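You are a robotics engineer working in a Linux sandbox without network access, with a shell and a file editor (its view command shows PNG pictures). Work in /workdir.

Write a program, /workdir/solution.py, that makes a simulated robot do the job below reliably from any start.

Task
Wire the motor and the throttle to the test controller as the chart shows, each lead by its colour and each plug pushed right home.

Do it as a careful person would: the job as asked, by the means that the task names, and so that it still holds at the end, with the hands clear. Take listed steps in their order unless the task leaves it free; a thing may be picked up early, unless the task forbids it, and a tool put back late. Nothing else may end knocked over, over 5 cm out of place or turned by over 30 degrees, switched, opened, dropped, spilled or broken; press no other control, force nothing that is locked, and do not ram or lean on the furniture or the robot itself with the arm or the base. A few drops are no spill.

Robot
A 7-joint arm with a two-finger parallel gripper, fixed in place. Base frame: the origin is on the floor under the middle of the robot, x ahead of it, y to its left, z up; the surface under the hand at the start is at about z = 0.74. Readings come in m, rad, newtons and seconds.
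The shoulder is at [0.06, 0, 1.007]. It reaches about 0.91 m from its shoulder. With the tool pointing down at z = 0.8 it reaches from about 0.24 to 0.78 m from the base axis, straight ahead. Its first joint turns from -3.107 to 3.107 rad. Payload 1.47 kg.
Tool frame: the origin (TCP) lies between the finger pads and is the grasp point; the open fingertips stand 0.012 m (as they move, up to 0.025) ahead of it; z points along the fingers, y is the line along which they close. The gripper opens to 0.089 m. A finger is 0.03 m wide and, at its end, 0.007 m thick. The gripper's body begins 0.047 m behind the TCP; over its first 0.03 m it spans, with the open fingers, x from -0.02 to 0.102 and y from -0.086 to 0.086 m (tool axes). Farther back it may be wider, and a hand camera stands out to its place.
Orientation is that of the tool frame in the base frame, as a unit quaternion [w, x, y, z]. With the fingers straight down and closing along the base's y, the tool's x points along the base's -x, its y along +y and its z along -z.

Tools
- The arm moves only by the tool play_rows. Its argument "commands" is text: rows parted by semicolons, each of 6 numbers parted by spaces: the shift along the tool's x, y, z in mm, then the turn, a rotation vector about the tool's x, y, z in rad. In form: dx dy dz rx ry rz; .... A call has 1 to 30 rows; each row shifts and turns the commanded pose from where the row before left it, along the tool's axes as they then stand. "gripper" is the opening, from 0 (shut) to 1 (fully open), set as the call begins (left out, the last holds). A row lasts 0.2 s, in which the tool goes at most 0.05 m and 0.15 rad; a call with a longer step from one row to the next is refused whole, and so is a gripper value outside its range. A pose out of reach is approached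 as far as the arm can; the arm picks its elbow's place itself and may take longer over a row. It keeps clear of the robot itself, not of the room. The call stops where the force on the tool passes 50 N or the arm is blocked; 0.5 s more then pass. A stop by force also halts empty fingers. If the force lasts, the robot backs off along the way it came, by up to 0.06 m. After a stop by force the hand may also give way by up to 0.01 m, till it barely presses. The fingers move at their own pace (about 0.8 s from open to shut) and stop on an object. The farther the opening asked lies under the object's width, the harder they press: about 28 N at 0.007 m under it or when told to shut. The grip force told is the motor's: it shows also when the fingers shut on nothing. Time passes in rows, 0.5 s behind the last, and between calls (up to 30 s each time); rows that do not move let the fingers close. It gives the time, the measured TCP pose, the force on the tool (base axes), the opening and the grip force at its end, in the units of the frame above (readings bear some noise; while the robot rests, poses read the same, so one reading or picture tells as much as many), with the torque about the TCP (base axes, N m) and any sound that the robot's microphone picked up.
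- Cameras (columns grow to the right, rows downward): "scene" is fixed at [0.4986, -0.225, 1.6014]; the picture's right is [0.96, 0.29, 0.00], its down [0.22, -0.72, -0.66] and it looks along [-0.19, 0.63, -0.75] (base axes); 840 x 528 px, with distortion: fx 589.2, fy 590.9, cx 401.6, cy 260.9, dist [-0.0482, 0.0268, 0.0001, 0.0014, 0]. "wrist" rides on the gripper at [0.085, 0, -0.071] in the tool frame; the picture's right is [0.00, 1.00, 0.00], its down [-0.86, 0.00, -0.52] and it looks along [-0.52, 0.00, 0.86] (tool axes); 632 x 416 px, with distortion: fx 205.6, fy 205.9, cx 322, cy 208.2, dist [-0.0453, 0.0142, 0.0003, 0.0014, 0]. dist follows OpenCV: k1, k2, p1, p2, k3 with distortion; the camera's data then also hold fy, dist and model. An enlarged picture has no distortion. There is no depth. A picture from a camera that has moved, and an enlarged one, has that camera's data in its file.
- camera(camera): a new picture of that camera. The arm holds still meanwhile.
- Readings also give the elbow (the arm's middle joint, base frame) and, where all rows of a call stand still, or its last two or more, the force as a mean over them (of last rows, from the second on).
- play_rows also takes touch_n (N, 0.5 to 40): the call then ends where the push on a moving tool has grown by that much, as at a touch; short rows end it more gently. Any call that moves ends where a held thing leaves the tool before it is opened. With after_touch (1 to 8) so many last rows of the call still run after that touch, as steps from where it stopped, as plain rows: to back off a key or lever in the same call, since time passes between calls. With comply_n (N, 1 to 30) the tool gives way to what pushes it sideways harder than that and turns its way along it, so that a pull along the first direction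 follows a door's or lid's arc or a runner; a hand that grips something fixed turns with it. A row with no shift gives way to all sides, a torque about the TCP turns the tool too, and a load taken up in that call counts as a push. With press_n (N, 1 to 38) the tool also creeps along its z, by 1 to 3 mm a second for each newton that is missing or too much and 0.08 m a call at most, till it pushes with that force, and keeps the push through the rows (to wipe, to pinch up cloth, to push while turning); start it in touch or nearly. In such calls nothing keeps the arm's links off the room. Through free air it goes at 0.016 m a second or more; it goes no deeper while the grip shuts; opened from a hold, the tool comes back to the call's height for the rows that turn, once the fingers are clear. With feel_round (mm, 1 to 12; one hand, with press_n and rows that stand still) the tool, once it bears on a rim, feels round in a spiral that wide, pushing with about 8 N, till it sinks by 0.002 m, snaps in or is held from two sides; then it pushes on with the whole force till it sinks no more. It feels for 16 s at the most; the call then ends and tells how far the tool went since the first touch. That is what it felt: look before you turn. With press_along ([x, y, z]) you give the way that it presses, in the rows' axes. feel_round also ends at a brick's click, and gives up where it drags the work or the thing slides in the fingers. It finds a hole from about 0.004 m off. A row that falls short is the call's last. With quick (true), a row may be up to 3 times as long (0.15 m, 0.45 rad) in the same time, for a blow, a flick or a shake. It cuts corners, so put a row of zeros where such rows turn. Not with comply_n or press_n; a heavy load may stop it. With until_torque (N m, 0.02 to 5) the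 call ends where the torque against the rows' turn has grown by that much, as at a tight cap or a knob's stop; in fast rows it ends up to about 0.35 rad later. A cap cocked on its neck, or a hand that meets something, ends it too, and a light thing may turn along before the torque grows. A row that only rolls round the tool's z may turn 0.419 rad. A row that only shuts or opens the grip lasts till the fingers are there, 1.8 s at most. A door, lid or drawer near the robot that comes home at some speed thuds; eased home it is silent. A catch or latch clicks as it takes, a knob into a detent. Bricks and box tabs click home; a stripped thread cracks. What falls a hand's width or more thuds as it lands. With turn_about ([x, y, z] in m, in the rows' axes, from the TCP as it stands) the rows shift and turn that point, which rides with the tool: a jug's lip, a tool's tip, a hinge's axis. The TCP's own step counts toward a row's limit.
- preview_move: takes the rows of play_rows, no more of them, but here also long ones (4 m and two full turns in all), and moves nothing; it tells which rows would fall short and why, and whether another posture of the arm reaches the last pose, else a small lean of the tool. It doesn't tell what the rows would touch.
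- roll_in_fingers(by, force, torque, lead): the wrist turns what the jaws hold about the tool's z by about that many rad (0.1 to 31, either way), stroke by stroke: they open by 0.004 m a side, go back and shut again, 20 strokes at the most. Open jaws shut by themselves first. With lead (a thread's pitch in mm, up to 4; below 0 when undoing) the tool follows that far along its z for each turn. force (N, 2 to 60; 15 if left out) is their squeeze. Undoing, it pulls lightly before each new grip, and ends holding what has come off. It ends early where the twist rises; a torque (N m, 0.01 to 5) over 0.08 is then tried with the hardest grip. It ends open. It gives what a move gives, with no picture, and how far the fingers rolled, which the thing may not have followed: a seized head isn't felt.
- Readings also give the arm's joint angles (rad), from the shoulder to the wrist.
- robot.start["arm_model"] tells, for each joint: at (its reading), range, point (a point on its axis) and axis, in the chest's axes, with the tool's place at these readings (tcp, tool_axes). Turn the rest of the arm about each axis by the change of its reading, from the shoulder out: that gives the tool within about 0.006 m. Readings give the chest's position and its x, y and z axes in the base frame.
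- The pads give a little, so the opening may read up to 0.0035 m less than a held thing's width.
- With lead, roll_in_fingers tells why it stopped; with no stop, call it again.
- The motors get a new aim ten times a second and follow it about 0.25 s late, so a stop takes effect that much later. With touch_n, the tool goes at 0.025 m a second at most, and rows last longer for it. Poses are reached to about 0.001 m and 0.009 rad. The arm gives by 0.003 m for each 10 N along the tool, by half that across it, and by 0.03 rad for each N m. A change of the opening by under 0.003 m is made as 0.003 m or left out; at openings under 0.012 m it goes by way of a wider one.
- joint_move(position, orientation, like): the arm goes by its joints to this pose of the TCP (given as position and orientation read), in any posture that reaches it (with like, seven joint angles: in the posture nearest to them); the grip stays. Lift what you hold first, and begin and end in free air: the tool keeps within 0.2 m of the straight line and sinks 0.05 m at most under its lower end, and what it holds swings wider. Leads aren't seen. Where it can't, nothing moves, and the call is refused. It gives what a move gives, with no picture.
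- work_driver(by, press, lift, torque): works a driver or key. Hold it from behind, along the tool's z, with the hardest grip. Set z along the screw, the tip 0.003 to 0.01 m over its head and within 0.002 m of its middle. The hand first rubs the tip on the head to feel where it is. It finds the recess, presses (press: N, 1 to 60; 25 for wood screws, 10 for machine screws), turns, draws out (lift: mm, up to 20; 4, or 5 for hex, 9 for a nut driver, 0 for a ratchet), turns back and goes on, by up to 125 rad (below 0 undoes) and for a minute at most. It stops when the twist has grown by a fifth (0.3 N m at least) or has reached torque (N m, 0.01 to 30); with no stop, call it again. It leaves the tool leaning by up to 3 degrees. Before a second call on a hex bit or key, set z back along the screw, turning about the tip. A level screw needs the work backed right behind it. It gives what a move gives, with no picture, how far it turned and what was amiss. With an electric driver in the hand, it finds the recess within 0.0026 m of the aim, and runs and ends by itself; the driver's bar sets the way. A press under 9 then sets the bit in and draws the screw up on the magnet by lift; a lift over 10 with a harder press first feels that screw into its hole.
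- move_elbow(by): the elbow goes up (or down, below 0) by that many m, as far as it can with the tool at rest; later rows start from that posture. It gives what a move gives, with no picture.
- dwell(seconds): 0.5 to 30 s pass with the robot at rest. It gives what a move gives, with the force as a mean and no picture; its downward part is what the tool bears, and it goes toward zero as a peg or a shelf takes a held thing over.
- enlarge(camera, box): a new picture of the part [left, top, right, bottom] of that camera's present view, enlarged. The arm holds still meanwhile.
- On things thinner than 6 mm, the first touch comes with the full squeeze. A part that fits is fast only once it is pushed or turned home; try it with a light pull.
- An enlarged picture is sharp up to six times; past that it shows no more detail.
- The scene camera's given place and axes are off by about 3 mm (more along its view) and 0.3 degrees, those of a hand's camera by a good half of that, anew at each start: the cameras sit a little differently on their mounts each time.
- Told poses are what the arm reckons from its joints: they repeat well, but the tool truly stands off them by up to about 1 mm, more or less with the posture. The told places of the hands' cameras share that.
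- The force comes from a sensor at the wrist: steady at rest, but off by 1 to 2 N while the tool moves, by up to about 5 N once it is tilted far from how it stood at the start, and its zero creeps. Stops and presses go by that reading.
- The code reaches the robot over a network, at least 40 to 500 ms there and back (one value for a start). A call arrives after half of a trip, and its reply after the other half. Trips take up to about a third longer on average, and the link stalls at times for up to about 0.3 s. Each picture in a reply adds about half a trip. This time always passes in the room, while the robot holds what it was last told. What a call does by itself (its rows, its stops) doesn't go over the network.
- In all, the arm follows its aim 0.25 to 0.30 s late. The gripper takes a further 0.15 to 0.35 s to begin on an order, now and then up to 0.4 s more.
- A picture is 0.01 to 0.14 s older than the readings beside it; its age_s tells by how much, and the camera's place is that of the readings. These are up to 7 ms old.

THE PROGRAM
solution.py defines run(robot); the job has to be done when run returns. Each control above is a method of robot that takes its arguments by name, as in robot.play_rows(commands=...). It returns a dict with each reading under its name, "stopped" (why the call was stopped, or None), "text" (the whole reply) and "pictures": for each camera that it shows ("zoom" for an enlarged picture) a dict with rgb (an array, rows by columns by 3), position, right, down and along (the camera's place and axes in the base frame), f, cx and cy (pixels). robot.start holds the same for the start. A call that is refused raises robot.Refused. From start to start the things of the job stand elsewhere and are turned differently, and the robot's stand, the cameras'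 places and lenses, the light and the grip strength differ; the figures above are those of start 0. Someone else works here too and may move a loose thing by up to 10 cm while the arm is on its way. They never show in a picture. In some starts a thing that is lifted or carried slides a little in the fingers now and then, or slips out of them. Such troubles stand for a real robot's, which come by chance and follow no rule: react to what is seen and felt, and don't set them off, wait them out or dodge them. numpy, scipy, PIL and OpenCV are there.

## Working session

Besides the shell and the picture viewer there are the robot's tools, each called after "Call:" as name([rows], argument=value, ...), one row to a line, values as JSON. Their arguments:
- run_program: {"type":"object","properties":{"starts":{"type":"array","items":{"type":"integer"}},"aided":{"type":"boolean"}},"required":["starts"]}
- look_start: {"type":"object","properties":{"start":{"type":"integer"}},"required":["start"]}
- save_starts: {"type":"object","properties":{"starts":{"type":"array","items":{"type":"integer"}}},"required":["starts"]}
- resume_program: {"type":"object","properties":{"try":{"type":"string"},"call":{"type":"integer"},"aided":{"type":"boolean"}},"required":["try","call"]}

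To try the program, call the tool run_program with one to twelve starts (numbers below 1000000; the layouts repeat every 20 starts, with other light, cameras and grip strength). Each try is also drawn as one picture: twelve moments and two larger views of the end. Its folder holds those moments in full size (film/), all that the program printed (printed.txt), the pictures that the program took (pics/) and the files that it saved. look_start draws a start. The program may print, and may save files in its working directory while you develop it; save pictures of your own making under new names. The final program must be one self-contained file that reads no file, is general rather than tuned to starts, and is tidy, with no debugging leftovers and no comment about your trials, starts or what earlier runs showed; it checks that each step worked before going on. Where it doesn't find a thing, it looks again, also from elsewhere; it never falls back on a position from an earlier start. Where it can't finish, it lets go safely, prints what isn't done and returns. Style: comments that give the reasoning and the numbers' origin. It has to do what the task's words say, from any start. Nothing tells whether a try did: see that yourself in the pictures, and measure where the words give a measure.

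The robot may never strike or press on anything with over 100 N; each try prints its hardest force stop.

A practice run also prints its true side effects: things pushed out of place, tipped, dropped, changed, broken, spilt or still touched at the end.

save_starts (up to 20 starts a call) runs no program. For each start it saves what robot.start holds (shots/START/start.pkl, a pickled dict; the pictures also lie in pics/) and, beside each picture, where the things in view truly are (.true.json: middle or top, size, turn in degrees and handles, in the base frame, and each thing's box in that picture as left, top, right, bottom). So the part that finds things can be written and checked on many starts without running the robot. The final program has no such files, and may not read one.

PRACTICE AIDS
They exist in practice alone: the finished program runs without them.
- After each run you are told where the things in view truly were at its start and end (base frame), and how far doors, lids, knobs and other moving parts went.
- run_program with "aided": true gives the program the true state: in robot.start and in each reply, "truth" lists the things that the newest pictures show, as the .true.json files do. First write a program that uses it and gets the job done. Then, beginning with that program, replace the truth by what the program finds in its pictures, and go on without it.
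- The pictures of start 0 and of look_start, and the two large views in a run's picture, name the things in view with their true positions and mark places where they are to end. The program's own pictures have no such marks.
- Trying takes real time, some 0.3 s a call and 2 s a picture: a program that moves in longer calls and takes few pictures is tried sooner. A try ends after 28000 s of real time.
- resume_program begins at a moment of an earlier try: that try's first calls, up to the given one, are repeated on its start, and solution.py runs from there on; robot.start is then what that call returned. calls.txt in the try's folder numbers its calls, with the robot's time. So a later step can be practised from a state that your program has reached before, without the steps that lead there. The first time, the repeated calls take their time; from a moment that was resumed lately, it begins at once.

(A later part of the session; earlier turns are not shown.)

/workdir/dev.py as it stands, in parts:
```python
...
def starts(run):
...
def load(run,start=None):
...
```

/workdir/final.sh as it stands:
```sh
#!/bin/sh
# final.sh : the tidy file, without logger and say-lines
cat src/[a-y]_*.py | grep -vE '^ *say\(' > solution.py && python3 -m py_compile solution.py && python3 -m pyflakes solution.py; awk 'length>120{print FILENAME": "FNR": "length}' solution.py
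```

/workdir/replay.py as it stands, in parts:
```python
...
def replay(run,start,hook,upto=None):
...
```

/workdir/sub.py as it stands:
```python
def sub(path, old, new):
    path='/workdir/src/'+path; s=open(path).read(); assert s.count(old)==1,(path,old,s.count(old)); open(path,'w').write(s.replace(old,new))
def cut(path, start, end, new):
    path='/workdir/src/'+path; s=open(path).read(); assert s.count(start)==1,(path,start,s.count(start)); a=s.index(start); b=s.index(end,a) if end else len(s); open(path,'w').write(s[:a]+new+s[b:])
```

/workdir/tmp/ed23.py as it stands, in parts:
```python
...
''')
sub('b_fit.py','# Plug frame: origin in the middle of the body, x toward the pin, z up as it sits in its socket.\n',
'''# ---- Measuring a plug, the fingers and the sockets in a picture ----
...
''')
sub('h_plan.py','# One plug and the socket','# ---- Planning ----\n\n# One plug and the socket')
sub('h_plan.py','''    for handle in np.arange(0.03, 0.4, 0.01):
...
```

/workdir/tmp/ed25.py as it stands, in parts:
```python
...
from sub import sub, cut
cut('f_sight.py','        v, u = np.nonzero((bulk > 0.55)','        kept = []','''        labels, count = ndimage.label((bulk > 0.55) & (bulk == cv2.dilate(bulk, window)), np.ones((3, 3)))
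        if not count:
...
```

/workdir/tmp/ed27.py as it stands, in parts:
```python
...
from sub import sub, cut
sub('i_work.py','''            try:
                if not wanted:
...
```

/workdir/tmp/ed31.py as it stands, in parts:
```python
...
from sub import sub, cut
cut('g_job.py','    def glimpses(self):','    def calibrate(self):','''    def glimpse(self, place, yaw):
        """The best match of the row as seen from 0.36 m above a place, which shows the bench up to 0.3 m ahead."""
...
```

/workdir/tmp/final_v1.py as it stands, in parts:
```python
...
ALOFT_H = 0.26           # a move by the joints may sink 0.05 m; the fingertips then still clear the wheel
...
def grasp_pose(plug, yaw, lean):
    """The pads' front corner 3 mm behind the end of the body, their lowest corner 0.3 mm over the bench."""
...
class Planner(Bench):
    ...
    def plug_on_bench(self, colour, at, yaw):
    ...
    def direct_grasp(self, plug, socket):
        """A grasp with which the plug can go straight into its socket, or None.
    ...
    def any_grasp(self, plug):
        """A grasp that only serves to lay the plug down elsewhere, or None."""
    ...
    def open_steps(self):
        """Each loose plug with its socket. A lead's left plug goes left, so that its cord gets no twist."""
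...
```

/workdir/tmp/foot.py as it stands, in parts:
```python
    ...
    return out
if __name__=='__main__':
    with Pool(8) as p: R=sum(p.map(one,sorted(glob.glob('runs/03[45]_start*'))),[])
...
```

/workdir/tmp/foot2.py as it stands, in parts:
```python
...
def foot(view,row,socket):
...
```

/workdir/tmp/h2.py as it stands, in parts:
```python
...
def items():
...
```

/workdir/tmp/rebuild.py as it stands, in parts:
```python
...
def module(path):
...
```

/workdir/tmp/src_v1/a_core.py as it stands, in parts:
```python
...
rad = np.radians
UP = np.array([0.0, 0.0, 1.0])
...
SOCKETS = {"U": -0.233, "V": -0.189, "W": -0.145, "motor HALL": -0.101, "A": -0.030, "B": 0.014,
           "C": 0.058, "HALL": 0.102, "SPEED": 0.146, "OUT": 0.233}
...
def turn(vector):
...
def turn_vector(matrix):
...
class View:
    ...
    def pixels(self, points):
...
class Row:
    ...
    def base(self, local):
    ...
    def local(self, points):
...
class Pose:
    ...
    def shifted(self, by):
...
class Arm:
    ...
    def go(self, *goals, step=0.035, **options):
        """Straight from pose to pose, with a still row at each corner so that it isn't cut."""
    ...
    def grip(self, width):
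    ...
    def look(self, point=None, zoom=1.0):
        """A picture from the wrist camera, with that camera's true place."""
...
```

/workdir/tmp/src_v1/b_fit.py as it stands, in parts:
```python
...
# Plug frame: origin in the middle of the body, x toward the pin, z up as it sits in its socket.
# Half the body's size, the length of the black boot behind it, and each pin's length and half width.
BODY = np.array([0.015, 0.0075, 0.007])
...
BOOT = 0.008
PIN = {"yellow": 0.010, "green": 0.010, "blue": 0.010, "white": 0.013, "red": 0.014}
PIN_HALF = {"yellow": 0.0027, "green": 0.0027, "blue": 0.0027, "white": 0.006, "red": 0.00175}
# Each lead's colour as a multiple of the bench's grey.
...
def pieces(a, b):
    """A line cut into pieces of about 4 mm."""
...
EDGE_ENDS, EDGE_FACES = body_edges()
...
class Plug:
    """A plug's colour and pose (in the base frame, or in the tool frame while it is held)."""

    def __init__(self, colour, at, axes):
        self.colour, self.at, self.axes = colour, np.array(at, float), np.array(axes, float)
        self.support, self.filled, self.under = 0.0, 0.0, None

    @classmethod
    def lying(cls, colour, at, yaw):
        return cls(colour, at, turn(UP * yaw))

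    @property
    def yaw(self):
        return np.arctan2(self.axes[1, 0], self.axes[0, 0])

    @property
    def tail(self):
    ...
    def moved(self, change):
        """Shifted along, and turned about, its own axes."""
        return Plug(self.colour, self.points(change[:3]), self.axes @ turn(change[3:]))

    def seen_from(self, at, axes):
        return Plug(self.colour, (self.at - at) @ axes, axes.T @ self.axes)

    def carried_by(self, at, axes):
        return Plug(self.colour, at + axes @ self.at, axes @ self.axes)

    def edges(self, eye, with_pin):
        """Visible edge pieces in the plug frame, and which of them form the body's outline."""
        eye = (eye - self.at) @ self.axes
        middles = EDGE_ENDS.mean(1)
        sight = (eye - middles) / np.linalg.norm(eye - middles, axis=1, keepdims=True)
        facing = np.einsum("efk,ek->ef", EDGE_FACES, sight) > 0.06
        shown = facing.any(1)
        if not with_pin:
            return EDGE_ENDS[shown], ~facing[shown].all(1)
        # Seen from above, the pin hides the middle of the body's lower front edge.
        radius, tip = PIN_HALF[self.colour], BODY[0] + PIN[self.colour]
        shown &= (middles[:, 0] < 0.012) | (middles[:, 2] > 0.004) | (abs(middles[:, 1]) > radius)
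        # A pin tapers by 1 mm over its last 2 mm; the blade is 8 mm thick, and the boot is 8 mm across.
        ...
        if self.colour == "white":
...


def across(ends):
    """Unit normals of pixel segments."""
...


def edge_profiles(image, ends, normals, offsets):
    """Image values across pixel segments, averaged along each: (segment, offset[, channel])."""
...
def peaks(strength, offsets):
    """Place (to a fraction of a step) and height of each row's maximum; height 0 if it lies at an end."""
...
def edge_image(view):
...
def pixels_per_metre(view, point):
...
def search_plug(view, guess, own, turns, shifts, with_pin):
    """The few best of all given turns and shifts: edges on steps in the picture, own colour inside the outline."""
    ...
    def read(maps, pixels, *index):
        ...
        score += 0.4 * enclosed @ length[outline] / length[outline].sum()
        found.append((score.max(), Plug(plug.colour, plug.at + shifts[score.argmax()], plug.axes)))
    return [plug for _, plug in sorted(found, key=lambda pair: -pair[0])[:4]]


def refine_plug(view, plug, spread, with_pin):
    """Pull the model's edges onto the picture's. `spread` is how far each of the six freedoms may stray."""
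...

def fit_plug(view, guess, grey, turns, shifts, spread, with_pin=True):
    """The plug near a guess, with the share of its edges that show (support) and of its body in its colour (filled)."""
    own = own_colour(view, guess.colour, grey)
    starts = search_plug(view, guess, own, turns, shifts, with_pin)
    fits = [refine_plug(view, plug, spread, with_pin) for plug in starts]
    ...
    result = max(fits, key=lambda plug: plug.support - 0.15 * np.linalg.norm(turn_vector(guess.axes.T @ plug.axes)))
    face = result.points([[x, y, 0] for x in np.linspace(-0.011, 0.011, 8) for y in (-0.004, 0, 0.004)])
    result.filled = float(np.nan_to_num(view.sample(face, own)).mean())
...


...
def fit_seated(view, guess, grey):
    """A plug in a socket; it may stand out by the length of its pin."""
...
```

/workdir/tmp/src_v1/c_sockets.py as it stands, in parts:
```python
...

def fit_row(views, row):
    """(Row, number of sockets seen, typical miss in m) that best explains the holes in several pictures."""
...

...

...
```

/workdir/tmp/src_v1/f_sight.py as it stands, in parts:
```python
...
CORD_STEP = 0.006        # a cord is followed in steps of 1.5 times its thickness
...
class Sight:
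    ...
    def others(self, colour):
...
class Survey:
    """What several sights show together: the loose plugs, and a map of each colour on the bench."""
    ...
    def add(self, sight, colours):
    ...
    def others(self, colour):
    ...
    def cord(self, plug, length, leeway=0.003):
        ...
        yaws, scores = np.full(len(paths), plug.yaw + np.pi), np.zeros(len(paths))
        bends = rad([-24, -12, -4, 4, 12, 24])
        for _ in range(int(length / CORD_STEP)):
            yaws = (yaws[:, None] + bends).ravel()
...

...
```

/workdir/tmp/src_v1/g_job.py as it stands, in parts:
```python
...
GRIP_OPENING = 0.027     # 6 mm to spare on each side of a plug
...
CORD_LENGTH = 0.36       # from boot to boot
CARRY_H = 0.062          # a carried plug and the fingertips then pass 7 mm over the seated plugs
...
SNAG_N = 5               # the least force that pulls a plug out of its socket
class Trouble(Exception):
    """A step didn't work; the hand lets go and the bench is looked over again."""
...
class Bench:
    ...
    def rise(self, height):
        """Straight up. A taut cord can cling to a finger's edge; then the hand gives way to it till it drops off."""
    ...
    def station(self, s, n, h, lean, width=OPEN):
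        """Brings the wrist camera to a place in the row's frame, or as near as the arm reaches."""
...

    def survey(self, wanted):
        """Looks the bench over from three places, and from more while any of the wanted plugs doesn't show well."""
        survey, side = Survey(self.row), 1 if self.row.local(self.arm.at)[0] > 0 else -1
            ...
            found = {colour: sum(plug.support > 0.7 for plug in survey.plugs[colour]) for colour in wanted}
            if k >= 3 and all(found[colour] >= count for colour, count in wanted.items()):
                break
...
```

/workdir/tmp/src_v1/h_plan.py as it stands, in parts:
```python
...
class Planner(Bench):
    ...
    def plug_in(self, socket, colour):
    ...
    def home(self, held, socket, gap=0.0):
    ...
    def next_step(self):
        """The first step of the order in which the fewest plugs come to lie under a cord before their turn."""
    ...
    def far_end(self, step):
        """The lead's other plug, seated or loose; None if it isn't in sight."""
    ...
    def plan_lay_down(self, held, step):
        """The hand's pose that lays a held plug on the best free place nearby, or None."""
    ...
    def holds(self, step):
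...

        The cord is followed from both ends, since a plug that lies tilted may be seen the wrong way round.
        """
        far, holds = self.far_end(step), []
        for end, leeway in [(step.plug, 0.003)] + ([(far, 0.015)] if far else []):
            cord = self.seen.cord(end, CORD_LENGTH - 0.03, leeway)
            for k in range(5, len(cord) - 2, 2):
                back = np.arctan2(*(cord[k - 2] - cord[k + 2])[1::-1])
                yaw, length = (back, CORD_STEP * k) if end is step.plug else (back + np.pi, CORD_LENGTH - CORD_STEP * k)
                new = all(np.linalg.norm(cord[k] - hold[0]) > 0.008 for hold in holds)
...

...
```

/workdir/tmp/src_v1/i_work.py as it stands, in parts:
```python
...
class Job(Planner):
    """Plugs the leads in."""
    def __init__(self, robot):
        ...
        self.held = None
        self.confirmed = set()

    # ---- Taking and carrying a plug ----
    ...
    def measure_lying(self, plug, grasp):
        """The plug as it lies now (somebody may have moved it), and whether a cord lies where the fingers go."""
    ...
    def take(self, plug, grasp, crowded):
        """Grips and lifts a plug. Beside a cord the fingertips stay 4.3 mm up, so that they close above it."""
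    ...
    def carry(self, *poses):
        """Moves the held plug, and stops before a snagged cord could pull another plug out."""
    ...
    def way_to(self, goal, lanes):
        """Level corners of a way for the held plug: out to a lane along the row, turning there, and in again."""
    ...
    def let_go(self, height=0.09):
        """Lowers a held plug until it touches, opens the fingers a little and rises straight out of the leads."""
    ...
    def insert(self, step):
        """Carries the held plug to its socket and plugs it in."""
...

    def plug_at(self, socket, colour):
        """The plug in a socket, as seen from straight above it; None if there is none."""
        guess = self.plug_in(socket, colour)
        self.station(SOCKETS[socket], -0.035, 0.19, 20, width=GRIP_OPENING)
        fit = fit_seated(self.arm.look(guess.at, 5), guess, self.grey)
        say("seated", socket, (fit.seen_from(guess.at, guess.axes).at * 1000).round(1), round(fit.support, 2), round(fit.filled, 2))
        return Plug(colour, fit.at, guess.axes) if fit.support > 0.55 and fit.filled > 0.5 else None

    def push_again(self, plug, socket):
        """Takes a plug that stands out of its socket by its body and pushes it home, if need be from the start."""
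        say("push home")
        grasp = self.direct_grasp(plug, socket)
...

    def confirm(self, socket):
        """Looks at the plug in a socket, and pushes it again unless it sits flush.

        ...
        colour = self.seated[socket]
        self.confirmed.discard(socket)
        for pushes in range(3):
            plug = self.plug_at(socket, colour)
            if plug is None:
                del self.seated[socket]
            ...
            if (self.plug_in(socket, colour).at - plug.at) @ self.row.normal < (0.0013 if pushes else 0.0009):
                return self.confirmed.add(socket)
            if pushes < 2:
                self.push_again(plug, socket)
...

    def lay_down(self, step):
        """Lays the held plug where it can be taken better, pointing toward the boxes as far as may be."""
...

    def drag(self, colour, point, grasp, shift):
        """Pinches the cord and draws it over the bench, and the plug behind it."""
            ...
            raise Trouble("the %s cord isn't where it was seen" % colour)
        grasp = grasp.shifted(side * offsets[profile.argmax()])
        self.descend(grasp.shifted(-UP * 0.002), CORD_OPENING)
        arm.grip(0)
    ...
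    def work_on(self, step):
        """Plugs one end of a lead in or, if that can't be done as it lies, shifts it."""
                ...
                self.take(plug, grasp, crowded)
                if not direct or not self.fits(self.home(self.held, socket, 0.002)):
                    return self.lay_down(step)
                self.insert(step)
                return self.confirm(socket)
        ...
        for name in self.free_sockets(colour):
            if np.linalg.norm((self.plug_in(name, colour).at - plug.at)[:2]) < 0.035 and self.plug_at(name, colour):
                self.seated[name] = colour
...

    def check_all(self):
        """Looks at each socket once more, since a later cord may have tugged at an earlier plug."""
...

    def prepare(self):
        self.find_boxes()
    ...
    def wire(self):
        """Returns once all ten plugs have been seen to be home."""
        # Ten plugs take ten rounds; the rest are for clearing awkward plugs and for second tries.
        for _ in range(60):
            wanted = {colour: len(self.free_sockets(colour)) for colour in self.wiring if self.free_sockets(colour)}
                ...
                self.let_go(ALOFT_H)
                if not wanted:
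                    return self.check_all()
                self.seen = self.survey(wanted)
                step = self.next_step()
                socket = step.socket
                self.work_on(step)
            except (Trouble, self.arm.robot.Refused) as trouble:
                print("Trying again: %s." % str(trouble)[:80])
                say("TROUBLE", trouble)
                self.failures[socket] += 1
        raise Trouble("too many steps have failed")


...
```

```bash
cd /workdir; python3 - <<'E'
from sub import *
f='b_fit.py'
sub(f,'''    """A plug's colour and pose (in the base frame, or in the tool frame while it is held)."""

    def __init__(self, colour, at, axes):
        self.colour, self.at, self.axes = colour, np.array(at, float), np.array(axes, float)
''','''    """A plug's colour and pose (in the base frame, or in the tool frame while it is held).

    A twisted cord can roll a plug onto its side. Its z axis then still points up, and its width and height swap.
    """

    def __init__(self, colour, at, axes, on_side=False):
        self.colour, self.at, self.axes, self.on_side = colour, np.array(at, float), np.array(axes, float), on_side
''')
sub(f,'self.axes @ turn(change[3:]))','self.axes @ turn(change[3:]), self.on_side)')
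sub(f,'axes.T @ self.axes)\n','axes.T @ self.axes, self.on_side)\n')
sub(f,'at + axes @ self.at, axes @ self.axes)','at + axes @ self.at, axes @ self.axes, self.on_side)')
sub(f,'Plug(plug.colour, plug.at + shifts[score.argmax()], plug.axes)','Plug(plug.colour, plug.at + shifts[score.argmax()], plug.axes, plug.on_side)')
cut(f,'        eye = (eye - self.at) @ self.axes\n','def across(','''        order = [0, 2, 1] if self.on_side else [0, 1, 2]
        eye, ends = (eye - self.at) @ self.axes, EDGE_ENDS[..., order]
        middles = ends.mean(1)
        sight = (eye - middles) / np.linalg.norm(eye - middles, axis=1, keepdims=True)
        facing = np.einsum("efk,ek->ef", EDGE_FACES[..., order], sight) > 0.06
        shown = facing.any(1)
        if not with_pin:
            return ends[shown], ~facing[shown].all(1)
        # A round pin shows its outline, the white plug's blade the edges of its top.
        tip, half, top = np.array([BODY[0] + PIN[self.colour], *PIN_HALF[self.colour]])[order]
        top *= self.colour == "white"
        # Seen from above, the pin hides the middle of the body's lower front edge.
        shown &= (middles[:, 0] < 0.012) | (middles[:, 2] > 0.004) | (abs(middles[:, 1]) > half)
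        # A pin tapers by 1 mm over its last 2 mm, and the boot is 8 mm across.
        lines = [[[0.017, y, top], [tip - 0.002, y, top]] for y in (-half, half)]
        lines += [[[-0.0185, y, 0], [-BODY[0] - BOOT, y, 0]] for y in (-0.004, 0.004)]
        lines += [[[-BODY[0] - BOOT, y, 0.0039] for y in (-0.001, 0.001)]]
        if self.colour == "white":
            lines += [[[x, y, z] for y in (0.001 - half, half - 0.001)]
                      for x, z in ((tip - 0.002, top), (tip, top - 0.001))]
        extra = np.vstack([pieces(*np.array(line)) for line in lines])
        return np.vstack([ends[shown], extra]), np.r_[~facing[shown].all(1), np.zeros(len(extra), bool)]


''')
sub(f,'''the length of the black boot behind it, and each pin's length and half width.''','''the length of the black boot behind it, and each pin's length, half width and half height.''')
sub(f,'''PIN_HALF = {"yellow": 0.0027, "green": 0.0027, "blue": 0.0027, "white": 0.006, "red": 0.00175}''',
'''PIN_HALF = {"yellow": (0.0027, 0.0027), "green": (0.0027, 0.0027), "blue": (0.0027, 0.0027), "white": (0.006, 0.004),
            "red": (0.00175, 0.00175)}''')
cut(f,'    starts = search_plug(view, guess, own','    face = result.points','''    guesses = [Plug(guess.colour, guess.at, guess.axes, on_side) for on_side in (False, True)]
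    fits = [refine_plug(view, plug, spread, with_pin)
            for start in guesses for plug in search_plug(view, start, own, turns, shifts, with_pin)]
    say("fits", [round(max(plug.support for plug in fits if plug.on_side == k), 2) for k in (False, True)])
    # Of fits that match about equally well, the likeliest lies flat and is turned least from the guess.
    result = max(fits, key=lambda plug: plug.support - 0.05 * plug.on_side
                 - 0.15 * np.linalg.norm(turn_vector(guess.axes.T @ plug.axes)))
''')
E
grep -n PIN_HALF src/*.py; cat src/[a-y]_*.py > tmp/v2.py; python3 tmp/r520.py tmp/v2.py; cat dev.py; ls runs | awk -F_ '{print $1}' | uniq -c | tr '\n' ' '
```

```text
src/b_fit.py:11:PIN_HALF = {"yellow": (0.0027, 0.0027), "green": (0.0027, 0.0027), "blue": (0.0027, 0.0027), "white": (0.006, 0.004),
src/b_fit.py:115:        tip, half, top = np.array([BODY[0] + PIN[self.colour], *PIN_HALF[self.colour]])[order]
eye runs/035_start520/pics/011_zoom.png [0.00176185 0.0020281  0.00405924] 7.103787935542302e-05
  say fits [np.float64(0.52), np.float64(0.67)]
518 28.6 [ 1.9  0.1 25. ] [0.1 5.5 0.2] 0.67 1.0 [-0.1101 -0.2335  0.0656]
  say fits [np.float64(0.59), np.float64(0.67)]
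520 35.9 [ 2.2  0.  24.9] [ 0.2 -0.7  0.5] 0.67 1.0 [-0.189  -0.0385  0.0726]
  say fits [np.float64(0.58), np.float64(0.64)]
532 36.1 [ 1.9  0.1 25. ] [-0.2  0.7 -0.3] 0.64 1.0 [-0.1905 -0.0389  0.0737]
  say fits [np.float64(0.52), np.float64(0.69)]
568 35.0 [ 2.1  0.1 24.8] [ 0.  -0.3 -0.2] 0.69 1.0 [-0.1888 -0.0398  0.0731]
  say fits [np.float64(0.74), np.float64(0.57)]
607 29.2 [ 0.2  0.  31. ] [ 0.3 -0.1 -0. ] 0.74 1.0 [-0.2024 -0.1053  0.0634]
  say fits [np.float64(0.79), np.float64(0.49)]
609 29.0 [ 0.3  0.  30.8] [-0.1 -0.   0.2] 0.79 1.0 [-0.1902 -0.042   0.063 ]
import pickle, sys, numpy as np, cv2, glob
sys.path.insert(0,'/workdir')
def folder(run,start=None):
    return sorted(glob.glob('/workdir/runs/%03d_start%s'%(run,'*' if start is None else start)))[0]
def starts(run):
    return sorted(int(d.split('start')[1]) for d in glob.glob('/workdir/runs/%03d_start*'%run))
def load(run,start=None):
    d=folder(run,start); out=[]
    with open(d+'/log.pkl','rb') as f:
        while True:
            try: out.append(pickle.load(f))
            except EOFError: return out
def parts(*names):
    ns={'say':print}
    if not names: names=[n.split('/')[-1][:-3] for n in sorted(glob.glob('/workdir/src/[a-y]_*.py'))]
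    for n in names: exec(compile(open('/workdir/src/'+n+'.py').read(),n+'.py','exec'),ns)
    return ns
      1 002       1 003       1 004       2 005       1 006      12 007       5 008       1 009       1 010       8 011       1 012       1 013      12 014      12 019       1 020       1 021       1 022      12 023       1 024       1 025       1 026      12 027       8 028       6 029      12 034      12 035 
```

View /workdir/tmp/m.png

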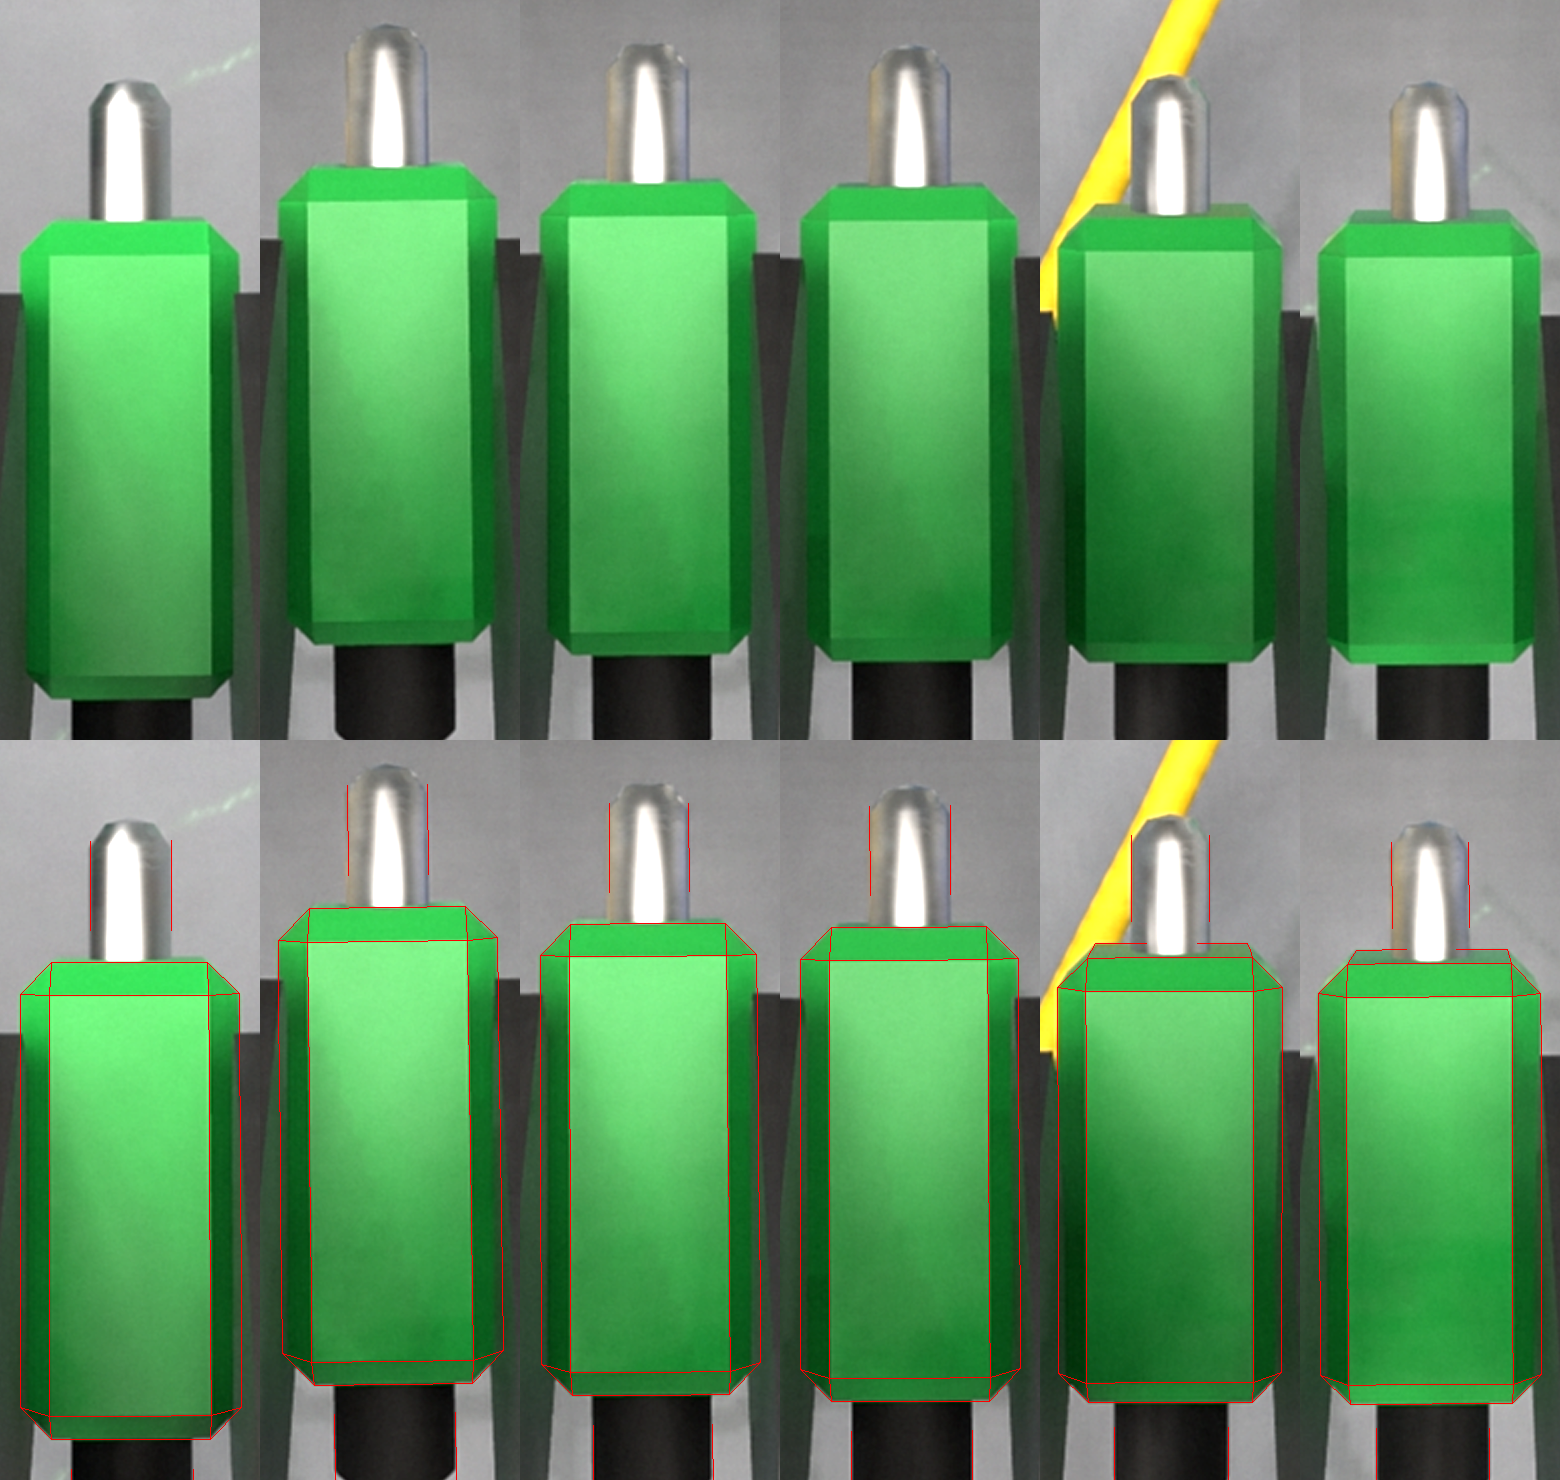

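```bash
cd /workdir; python3 - <<'E'
from sub import *
sub('f_sight.py','        bends = rad([-24, -12, -4, 4, 12, 24])\n','        # Where a cord has been pinched and pulled, it keeps a sharp corner.\n        bends = rad([-42, -24, -12, -4, 4, 12, 24, 42])\n')
E
cat src/[a-y]_*.py > tmp/v2.py
cat > tmp/s1.py <<'E'
import sys; sys.path.insert(0,'.'); sys.path.insert(0,'tmp')
from replay import *
from rebuild import module
from multiprocessing import Pool
cv2.setNumThreads(1)
def one(a):
    run,st=a; N=module('tmp/v2.py'); out=[]; cords=[]; box={}
    def hook(ns):
        i=ns['Job'].__init__
        def init(self,r): i(self,r); box['j']=self
        ns['Job'].__init__=init
        fp=ns['fit_plug']
        def fit(view,guess,grey,turns,shifts,spread,with_pin=True):
            o=fp(view,guess,grey,turns,shifts,spread,with_pin); kind='seat' if not with_pin else 'held' if spread[1]==0.001 else 'lying'
            if kind!='lying':
                N.say=lambda _,s:box.__setitem__('s',s)
                n=N.fit_plug(view,N.Plug(guess.colour,guess.at,guess.axes),grey,turns,shifts,spread,with_pin)
                out.append((run,st,ns['rb'].n,kind,guess.colour,box['j'].arm.width,o.support,*box['s'],n.on_side,np.linalg.norm(n.at-o.at)))
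            return o
        ns['fit_plug']=fit
        c=ns['Survey'].cord
        def cord(self,plug,length,leeway=0.003):
            o=c(self,plug,length,leeway); n=N.Survey.cord(self,plug,length,leeway)
            cords.append((run,st,ns['rb'].n,plug.colour,{k:(m*255).astype(np.uint8) for k,m in self.maps.items()},self.row.local(o),self.row.local(n))); return o
        ns['Survey'].cord=cord
    try: replay(run,st,hook)
    except BaseException as e: print(run,st,'replay',repr(e)[:100],flush=True)
    return out,cords
if __name__=='__main__':
    jobs=[(r,s) for r in (23,27,19) for s in starts(r)]
    with Pool(2) as p: R=p.map(one,jobs,1)
    pickle.dump(R,open('tmp/s1.pkl','wb')); print('done')
E
OMP_NUM_THREADS=1 OPENBLAS_NUM_THREADS=1 timeout 3000 python3 tmp/s1.py
```

```text
Still running in the background as job /tmp/bash_jobs.1000/eee29b39c3d9 (pid 13738).
```

```bash
cd /workdir; J=/tmp/bash_jobs.1000/eee29b39c3d9; cat $J/stdout $J/stderr; cat $J/rc 2>/dev/null; ps aux | grep s1.py | head; ls -la tmp/s1.pkl; cmp solution.py tmp/final_v1.py && echo "solution.py is final v1"; diff -rq src tmp/src_v1
```

```text
agent    13743  0.0  0.0   7696  3228 ?        S    22:09   0:00 timeout 3000 python3 tmp/s1.py
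agent    13772  0.0  0.0   4320  2636 ?        S    22:23   0:00 grep s1.py
solution.py is final v1
Files src/b_fit.py and tmp/src_v1/b_fit.py differ
Files src/f_sight.py and tmp/src_v1/f_sight.py differls: cannot access 'tmp/s1.pkl': No such file or directory
```

```bash
cd /workdir; python3 - <<'E'
from sub import *
# 1. the box's foot as a reference in the same picture
sub('c_sockets.py','def fit_row(views, row):','''def foot_shift(view, row, name):
    """How much farther out than reckoned the box's foot shows beside a socket, as a length at the socket."""
    beside = SOCKETS[name] + np.r_[-0.036:-0.013:0.004, 0.012:0.035:0.004]
    ends = view.pixels(row.base([[[s, 0, 0], [s + 0.004, 0, 0]] for s in beside]))
    normals, scale = across(ends), pixels_per_metre(view, row.socket(name))
    offsets = np.arange(-0.003 * scale, 0.003 * scale, 0.5)
    # The picture's rows run outward, from the light panel to the darker bench.
    profiles = edge_profiles(edge_image(view).mean(2), ends, normals * np.sign(normals[:, 1:]), offsets)
    return np.median(peaks(-np.gradient(profiles, axis=1), offsets)[0]) / scale


def fit_row(views, row):''')
f='i_work.py'
cut(f,'    def plug_at(self, socket, colour):','    def push_again(','''    def plug_at(self, socket, colour):
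        """Looks straight down on a socket; returns its plug or None, and how far that stands out by the box's foot."""
        guess = self.plug_in(socket, colour)
        self.station(SOCKETS[socket], -0.035, 0.19, 20, width=GRIP_OPENING)
        view = self.arm.look(guess.at, 5)
        fit = fit_seated(view, guess, self.grey)
        proud = (guess.at - fit.at) @ self.row.normal - foot_shift(view, self.row, socket)
        say("seated", socket, (fit.seen_from(guess.at, guess.axes).at * 1000).round(1), round(fit.support, 2), round(fit.filled, 2), fit.on_side, round(proud * 1000, 2))
        return (Plug(colour, fit.at, guess.axes) if fit.support > 0.55 and fit.filled > 0.5 else None), proud

''')
sub(f,'''        self.confirmed.discard(socket)
        for pushes in range(3):
            plug = self.plug_at(socket, colour)
''','''        for pushes in range(3):
            plug, proud = self.plug_at(socket, colour)
''')
sub(f,'                return self.confirmed.add(socket)\n','                self.confirmed[socket] = proud\n                return\n')
sub(f,'        self.confirmed = set()\n','        # For each socket whose plug has been seen to be home: how far the plug then stood out.\n        self.confirmed = {}\n')
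sub(f,'''            if np.linalg.norm((self.plug_in(name, colour).at - plug.at)[:2]) < 0.035 and self.plug_at(name, colour):''',
'''            if np.linalg.norm((self.plug_in(name, colour).at - plug.at)[:2]) < 0.035 and self.plug_at(name, colour)[0]:''')
cut(f,'    def check_all(self):','    def prepare(self):','''    def all_home(self):
        """Looks at each socket once more, since a later cord may have tugged at an earlier plug, and mends the first.

        Taken against the box's foot, two looks agree to 0.1 mm; a plug that merely droops shows up to 0.4 mm more.
        """
        for socket in SOCKETS:
            if socket in self.confirmed:
                plug, proud = self.plug_at(socket, self.seated[socket])
                if plug and proud < self.confirmed[socket] + 0.0005:
                    continue
                del self.confirmed[socket]
                if plug:
                    self.push_again(plug, socket)
            self.confirm(socket)
            return False
        return True

''')
sub(f,'''                if not wanted:
                    return self.check_all()
                self.seen = self.survey(wanted)
                step = self.next_step()
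                socket = step.socket
                self.work_on(step)
            except''','''                if wanted:
                    self.seen = self.survey(wanted, 3 + misses % 4)
                    step = self.next_step()
                    socket = step.socket
                    self.work_on(step)
                elif self.all_home():
                    return
                misses = 0
            except''')
sub(f,'''                self.failures[socket] += 1
''','''                self.failures[socket] += 1
                misses += 1
''')
sub(f,'''        # Ten plugs take ten rounds; the rest are for clearing awkward plugs and for second tries.
''','''        # After each failed round the bench is looked over from one more place, so as not to repeat a misreading.
        misses = 0
        # Ten plugs take ten rounds; the rest are for clearing awkward plugs and for second tries.
''')
sub('g_job.py','''    def survey(self, wanted):
        """Looks the bench over from three places, and from more while any of the wanted plugs doesn't show well."""''','''    def survey(self, wanted, least):
        """Looks the bench over from `least` places, and from more while any of the wanted plugs doesn't show well."""''')
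sub('g_job.py','if k >= 3 and all(','if k >= least and all(')
# cord that runs along the one to be pinched
sub(f,'''        grasp = grasp.shifted(side * offsets[profile.argmax()])
''','''        if sight.read(sight.others(colour), strip)[abs(offsets - offsets[profile.argmax()]) < 0.005].mean(1).max() > 0.6:
            raise Trouble("another cord runs along the %s one" % colour)
        grasp = grasp.shifted(side * offsets[profile.argmax()])
''')
# reversed plug
sub('h_plan.py','''        The cord is followed from both ends, since a plug that lies tilted may be seen the wrong way round.
        """
        far, holds = self.far_end(step), []
        for end, leeway in [(step.plug, 0.003)] + ([(far, 0.015)] if far else []):
''','''        The cord is followed from both ends. A plug that is tilted or half hidden may be seen the wrong way round;
        then no cord shows behind it.
        """
        near, far, holds = (step.plug, 0.003), self.far_end(step), []
        if len(self.seen.cord(step.plug, 0.06)) < 5:
            near = Plug.lying(step.plug.colour, step.plug.at, step.plug.yaw + np.pi), 0.009
        for end, leeway in [near] + ([(far, 0.015)] if far else []):
''')
sub('h_plan.py','''                yaw, length = (back, CORD_STEP * k) if end is step.plug else (back + np.pi, CORD_LENGTH - CORD_STEP * k)''',
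'''                yaw, length = (back + np.pi, CORD_LENGTH - CORD_STEP * k) if end is far else (back, CORD_STEP * k)''')
# white plug on its side
sub(f,'''    def drag(self, colour, point, grasp, shift):''','''    def tip_over(self, step, side):
        """Sets the held plug down in the open and pushes against its top edge, so that it tips onto its next face."""
        arm = self.arm
        self.set_down(step)
        height = self.row.local(self.held.carried_by(arm.at, arm.axes).at)[2]
        self.held = None
        arm.grip(GRIP_OPENING)
        # The plug's flat side ends 13 mm up. The finger has 6.5 mm to go, and a quarter turn takes 13 mm more.
        pose = arm.pose.shifted(UP * (0.009 + BODY[2] - height))
        end = pose.shifted(pose.axes[:, 1] * side * 0.020)
        if self.fits(end):
            arm.go(pose, end, step=0.004, touch_n=SNAG_N)
        self.rise(0.09)

    def drag(self, colour, point, grasp, shift):''')
cut(f,'    def lay_down(self, step):','    def tip_over(','''    def set_down(self, step):
        """Sets the held plug where it can be taken better, pointing toward the boxes as far as may be."""
        pose = self.plan_lay_down(self.held, step)
        say("lay", pose is not None)
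        if pose is None:
            raise Trouble("there is no free place for the %s plug" % self.held.colour)
        self.carry(*self.way_to(pose.shifted(UP * (CARRY_H - BODY[2])), (0.2, -0.09, -0.12, -0.15, -0.18)))
        self.arm.go(pose, step=0.005, touch_n=3)

''')
sub(f,'''                if not direct or not self.fits(self.home(self.held, socket, 0.002)):
                    return self.lay_down(step)
''','''                # A round pin goes in however it is rolled, the white blade only flat.
                if colour == "white" and self.held.on_side:
                    return self.tip_over(step)
                if not direct or not self.fits(self.home(self.held, socket, 0.002)):
                    self.set_down(step)
                    return self.let_go()
''')
E
git diff --no-index --stat tmp/src_v1 src | tail -8; sed -n '/def set_down/,/def drag/p' src/i_work.py; cat /tmp/bash_jobs.1000/eee29b39c3d9/stdout
```

```text
    def set_down(self, step):
        """Sets the held plug where it can be taken better, pointing toward the boxes as far as may be."""
        pose = self.plan_lay_down(self.held, step)
        say("lay", pose is not None)
        if pose is None:
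            raise Trouble("there is no free place for the %s plug" % self.held.colour)
        self.carry(*self.way_to(pose.shifted(UP * (CARRY_H - BODY[2])), (0.2, -0.09, -0.12, -0.15, -0.18)))
        self.arm.go(pose, step=0.005, touch_n=3)

    def tip_over(self, step, side):
        """Sets the held plug down in the open and pushes against its top edge, so that it tips onto its next face."""
        arm = self.arm
        self.set_down(step)
        height = self.row.local(self.held.carried_by(arm.at, arm.axes).at)[2]
        self.held = None
        arm.grip(GRIP_OPENING)
        # The plug's flat side ends 13 mm up. The finger has 6.5 mm to go, and a quarter turn takes 13 mm more.
        pose = arm.pose.shifted(UP * (0.009 + BODY[2] - height))
        end = pose.shifted(pose.axes[:, 1] * side * 0.020)
        if self.fits(end):
            arm.go(pose, end, step=0.004, touch_n=SNAG_N)
        self.rise(0.09)

    def drag(self, colour, point, grasp, shift):bash: git: command not found
```

```bash
cd /workdir; python3 - <<'E'
from sub import *
f='i_work.py'
cut(f,'    def tip_over(self, step, side):','    def drag(','''    def tip_over(self, step):
        """Sets the held plug down in the open and pushes against its top edge, so that it tips onto its next face."""
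        arm = self.arm
        self.set_down(step)
        now, self.held = self.held.carried_by(arm.at, arm.axes), None
        arm.grip(GRIP_OPENING)
        # The plug's flat side ends 13 mm up. The finger has 6.5 mm to go, and a quarter turn takes 13 mm more.
        start = grasp_pose(self.plug_on_bench(now.colour, now.at, now.yaw), arm.pose.yaw, 0.0).shifted(UP * TIP_H)
        # The cord's twist may resist one way, so the ways take turns.
        self.tipping_way *= -1
        end = start.shifted(start.axes[:, 1] * self.tipping_way * TIP_L)
        if self.fits(start) and self.fits(end):
            arm.go(start, end, step=0.004, touch_n=SNAG_N)
        self.let_go()

''')
sub(f,'        self.held = None\n        # For each','        self.held = None\n        self.tipping_way = 1\n        # For each')
E
cat > tmp/stage1.py <<'E'

TIP_H, TIP_L = 0.010, 0.020
def wire(self):
    global TIP_H, TIP_L
    for TIP_H, TIP_L in ((0.010,0.020),(0.010,0.020),(0.0115,0.020),(0.0115,0.020),(0.008,0.024),(0.008,0.024),(0,0)):
        try:
            self.let_go(ALOFT_H)
            self.seen = self.survey({'white':2}, 3)
            step = [s for s in self.open_steps() if s.plug.colour=='white'][0]
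            plug, crowded = self.measure_lying(step.plug, self.direct_grasp(step.plug, step.socket) or self.any_grasp(step.plug))
            self.take(plug, self.direct_grasp(plug, step.socket) or self.any_grasp(plug), crowded)
            print('on side', self.held.on_side, 'width', self.arm.width, 'next', TIP_H, TIP_L, -self.tipping_way)
            if TIP_H: self.tip_over(step._replace(plug=plug))
        except Trouble as t: print('trouble', t)
Job.wire = wire
E
cat src/[a-y]_*.py tmp/stage1.py src/z_log.py > tmp/exp1.py; python3 -m py_compile tmp/exp1.py
```

```text
(no output)
```

```bash
cd /workdir; J=/tmp/bash_jobs.1000/eee29b39c3d9; cat $J/stdout $J/stderr; for i in $(seq 56); do [ -f $J/rc ] && break; sleep 10; done; cat $J/rc; ls -la tmp/s1.pkl
```

```text
cat: /tmp/bash_jobs.1000/eee29b39c3d9/rc: No such file or directory
ls: cannot access 'tmp/s1.pkl': No such file or directory
```

```bash
cd /workdir; ps -o pid,cmd -p 13743; kill -STOP 13743; for i in $(seq 56); do [ -f tmp/s1.pkl ] && break; sleep 10; done; ls -la tmp/s1.pkl; ps aux | grep s1.py | cut -c1-90; free -m
```

```text
  PID CMD
13743 timeout 3000 python3 tmp/s1.py
agent    13743  0.0  0.0   7696  3228 ?        T    22:09   0:00 timeout 3000 python3 tmp/
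agent    14291  0.0  0.0   4320  2648 ?        S    22:53   0:00 grep s1.py
               total        used        free      shared  buff/cache   available
Mem:            3984        2029        1958          13         241        1955
Swap:              0           0           0ls: cannot access 'tmp/s1.pkl': No such file or directory
```

```bash
cd /workdir; for i in $(seq 55); do [ -f tmp/s1.pkl ] && break; sleep 10; done; ls -la tmp/s1.pkl; ps aux | grep s1.py | cut -c1-90; cat /tmp/bash_jobs.1000/eee29b39c3d9/stdout
```

```text
-rw-r--r-- 1 agent agent 185067584 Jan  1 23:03 tmp/s1.pkl
agent    13743  0.0  0.0   7696  3228 ?        T    22:09   0:00 timeout 3000 python3 tmp/
agent    14322  0.0  0.0   3480  1640 ?        R    23:03   0:00 grep s1.py
done
```

```bash
cd /workdir; kill -9 13743; cat > tmp/s2.py <<'E'
import pickle,numpy as np,cv2
from scipy.spatial import cKDTree
R=pickle.load(open('tmp/s1.pkl','rb')); F=sum((r[0] for r in R),[]); C=sum((r[1] for r in R),[])
for kind in ('held','seat'):
    X=[f for f in F if f[3]==kind]; d=np.array([f[7]-f[8] for f in X]); print(kind,len(X),'flat minus side: percentiles',np.percentile(d,[0,1,5,50]).round(2))
    for f in X:
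        if f[9] or f[7]-f[8]<0.04 or f[10]>0.0003: print('  ',f[:5],'w',f[5],'old %.2f flat %.2f side %.2f'%f[6:9],f[9],'moved %.1f'%(f[10]*1000))
print(len(C),'traces'); ims=[]
for run,st,n,col,maps,o,w in C:
    far=max(cKDTree(o).query(w)[0].max(),cKDTree(w).query(o)[0].max())
    if far>0.015 or abs(len(o)-len(w))>4:
        print(run,st,n,col,len(o),len(w),round(far,3))
        tint={'yellow':(0,220,255),'green':(0,200,0),'blue':(255,120,0),'white':(255,255,255),'red':(0,0,255)}
        im=np.clip(sum(maps[c][...,None]/255*np.array(t)*(0.7 if c==col else .35) for c,t in tint.items())+30,0,255).astype(np.uint8); im=cv2.resize(im,None,fx=1.5,fy=1.5)
        px=lambda p:tuple(((p[:2]-[-.55,-.30])/.001).astype(int).tolist())
        for p in o: cv2.circle(im,px(p),3,(255,255,255),1)
        for p in w: cv2.circle(im,px(p),1,(255,0,255),-1)
        u=int(np.clip(px(np.vstack([o,w]).mean(0))[0]-160,0,im.shape[1]-320)); im=im[:320,u:u+320][::-1].copy(); cv2.putText(im,'%d %d'%(st,n),(3,14),0,.5,(255,255,255),1); ims.append(im)
while len(ims)%5 or not ims: ims.append(np.zeros((320,320,3),np.uint8))
cv2.imwrite('tmp/m.png',np.vstack([np.hstack(ims[i:i+5]) for i in range(0,len(ims),5)]))
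E
python3 tmp/s2.py
```

```text
held 708 flat minus side: percentiles [0.   0.06 0.11 0.2 ]
   (23, 207, 404, 'held', 'white') w 0.0151 old 0.52 flat 0.52 side 0.52 False moved 0.0
   (23, 213, 289, 'held', 'white') w 0.0152 old 0.60 flat 0.60 side 0.57 False moved 0.0
   (23, 232, 436, 'held', 'white') w 0.0148 old 0.59 flat 0.59 side 0.55 False moved 0.0
   (19, 216, 962, 'held', 'white') w 0.0152 old 0.56 flat 0.56 side 0.56 False moved 0.0
seat 683 flat minus side: percentiles [-0.03  0.19  0.23  0.32]
   (23, 236, 90, 'seat', 'blue') w 0.0273 old 0.19 flat 0.19 side 0.21 False moved 0.0
   (27, 256, 98, 'seat', 'blue') w 0.0268 old 0.23 flat 0.23 side 0.22 False moved 0.0
   (27, 256, 126, 'seat', 'blue') w 0.0264 old 0.24 flat 0.24 side 0.27 False moved 0.0
   (19, 216, 283, 'seat', 'green') w 0.0267 old 0.42 flat 0.42 side 0.40 False moved 0.0
148 traces
23 232 305 yellow 37 55 0.069
23 232 305 yellow 33 55 0.071
```

View /workdir/tmp/m.png

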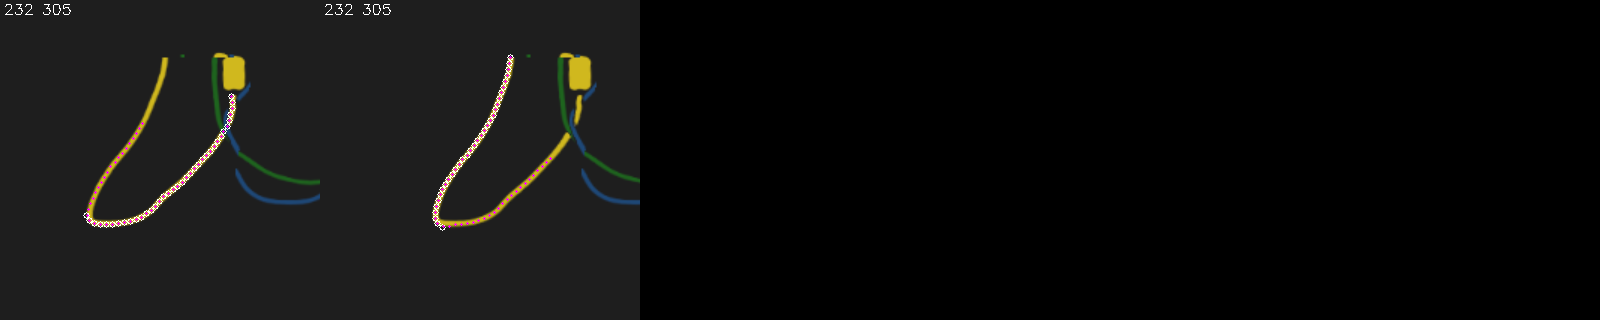

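```bash
cd /workdir; python3 - <<'E'
import pickle,numpy as np
R=pickle.load(open('tmp/s1.pkl','rb')); F=sum((r[0] for r in R),[]); pickle.dump(F,open('tmp/s1_fits.pkl','wb'))
w=np.array([f[5] for f in F if f[3]=='held']); print(np.unique(w.round(4),return_counts=True))
E
rm tmp/s1.pkl; cp tmp/exp1.py solution.py
```

```text
(array([0.0147, 0.0148, 0.0149, 0.015 , 0.0151, 0.0152, 0.0153, 0.0154]), array([124, 215,  73,  19, 109, 144,  19,   5]))
```

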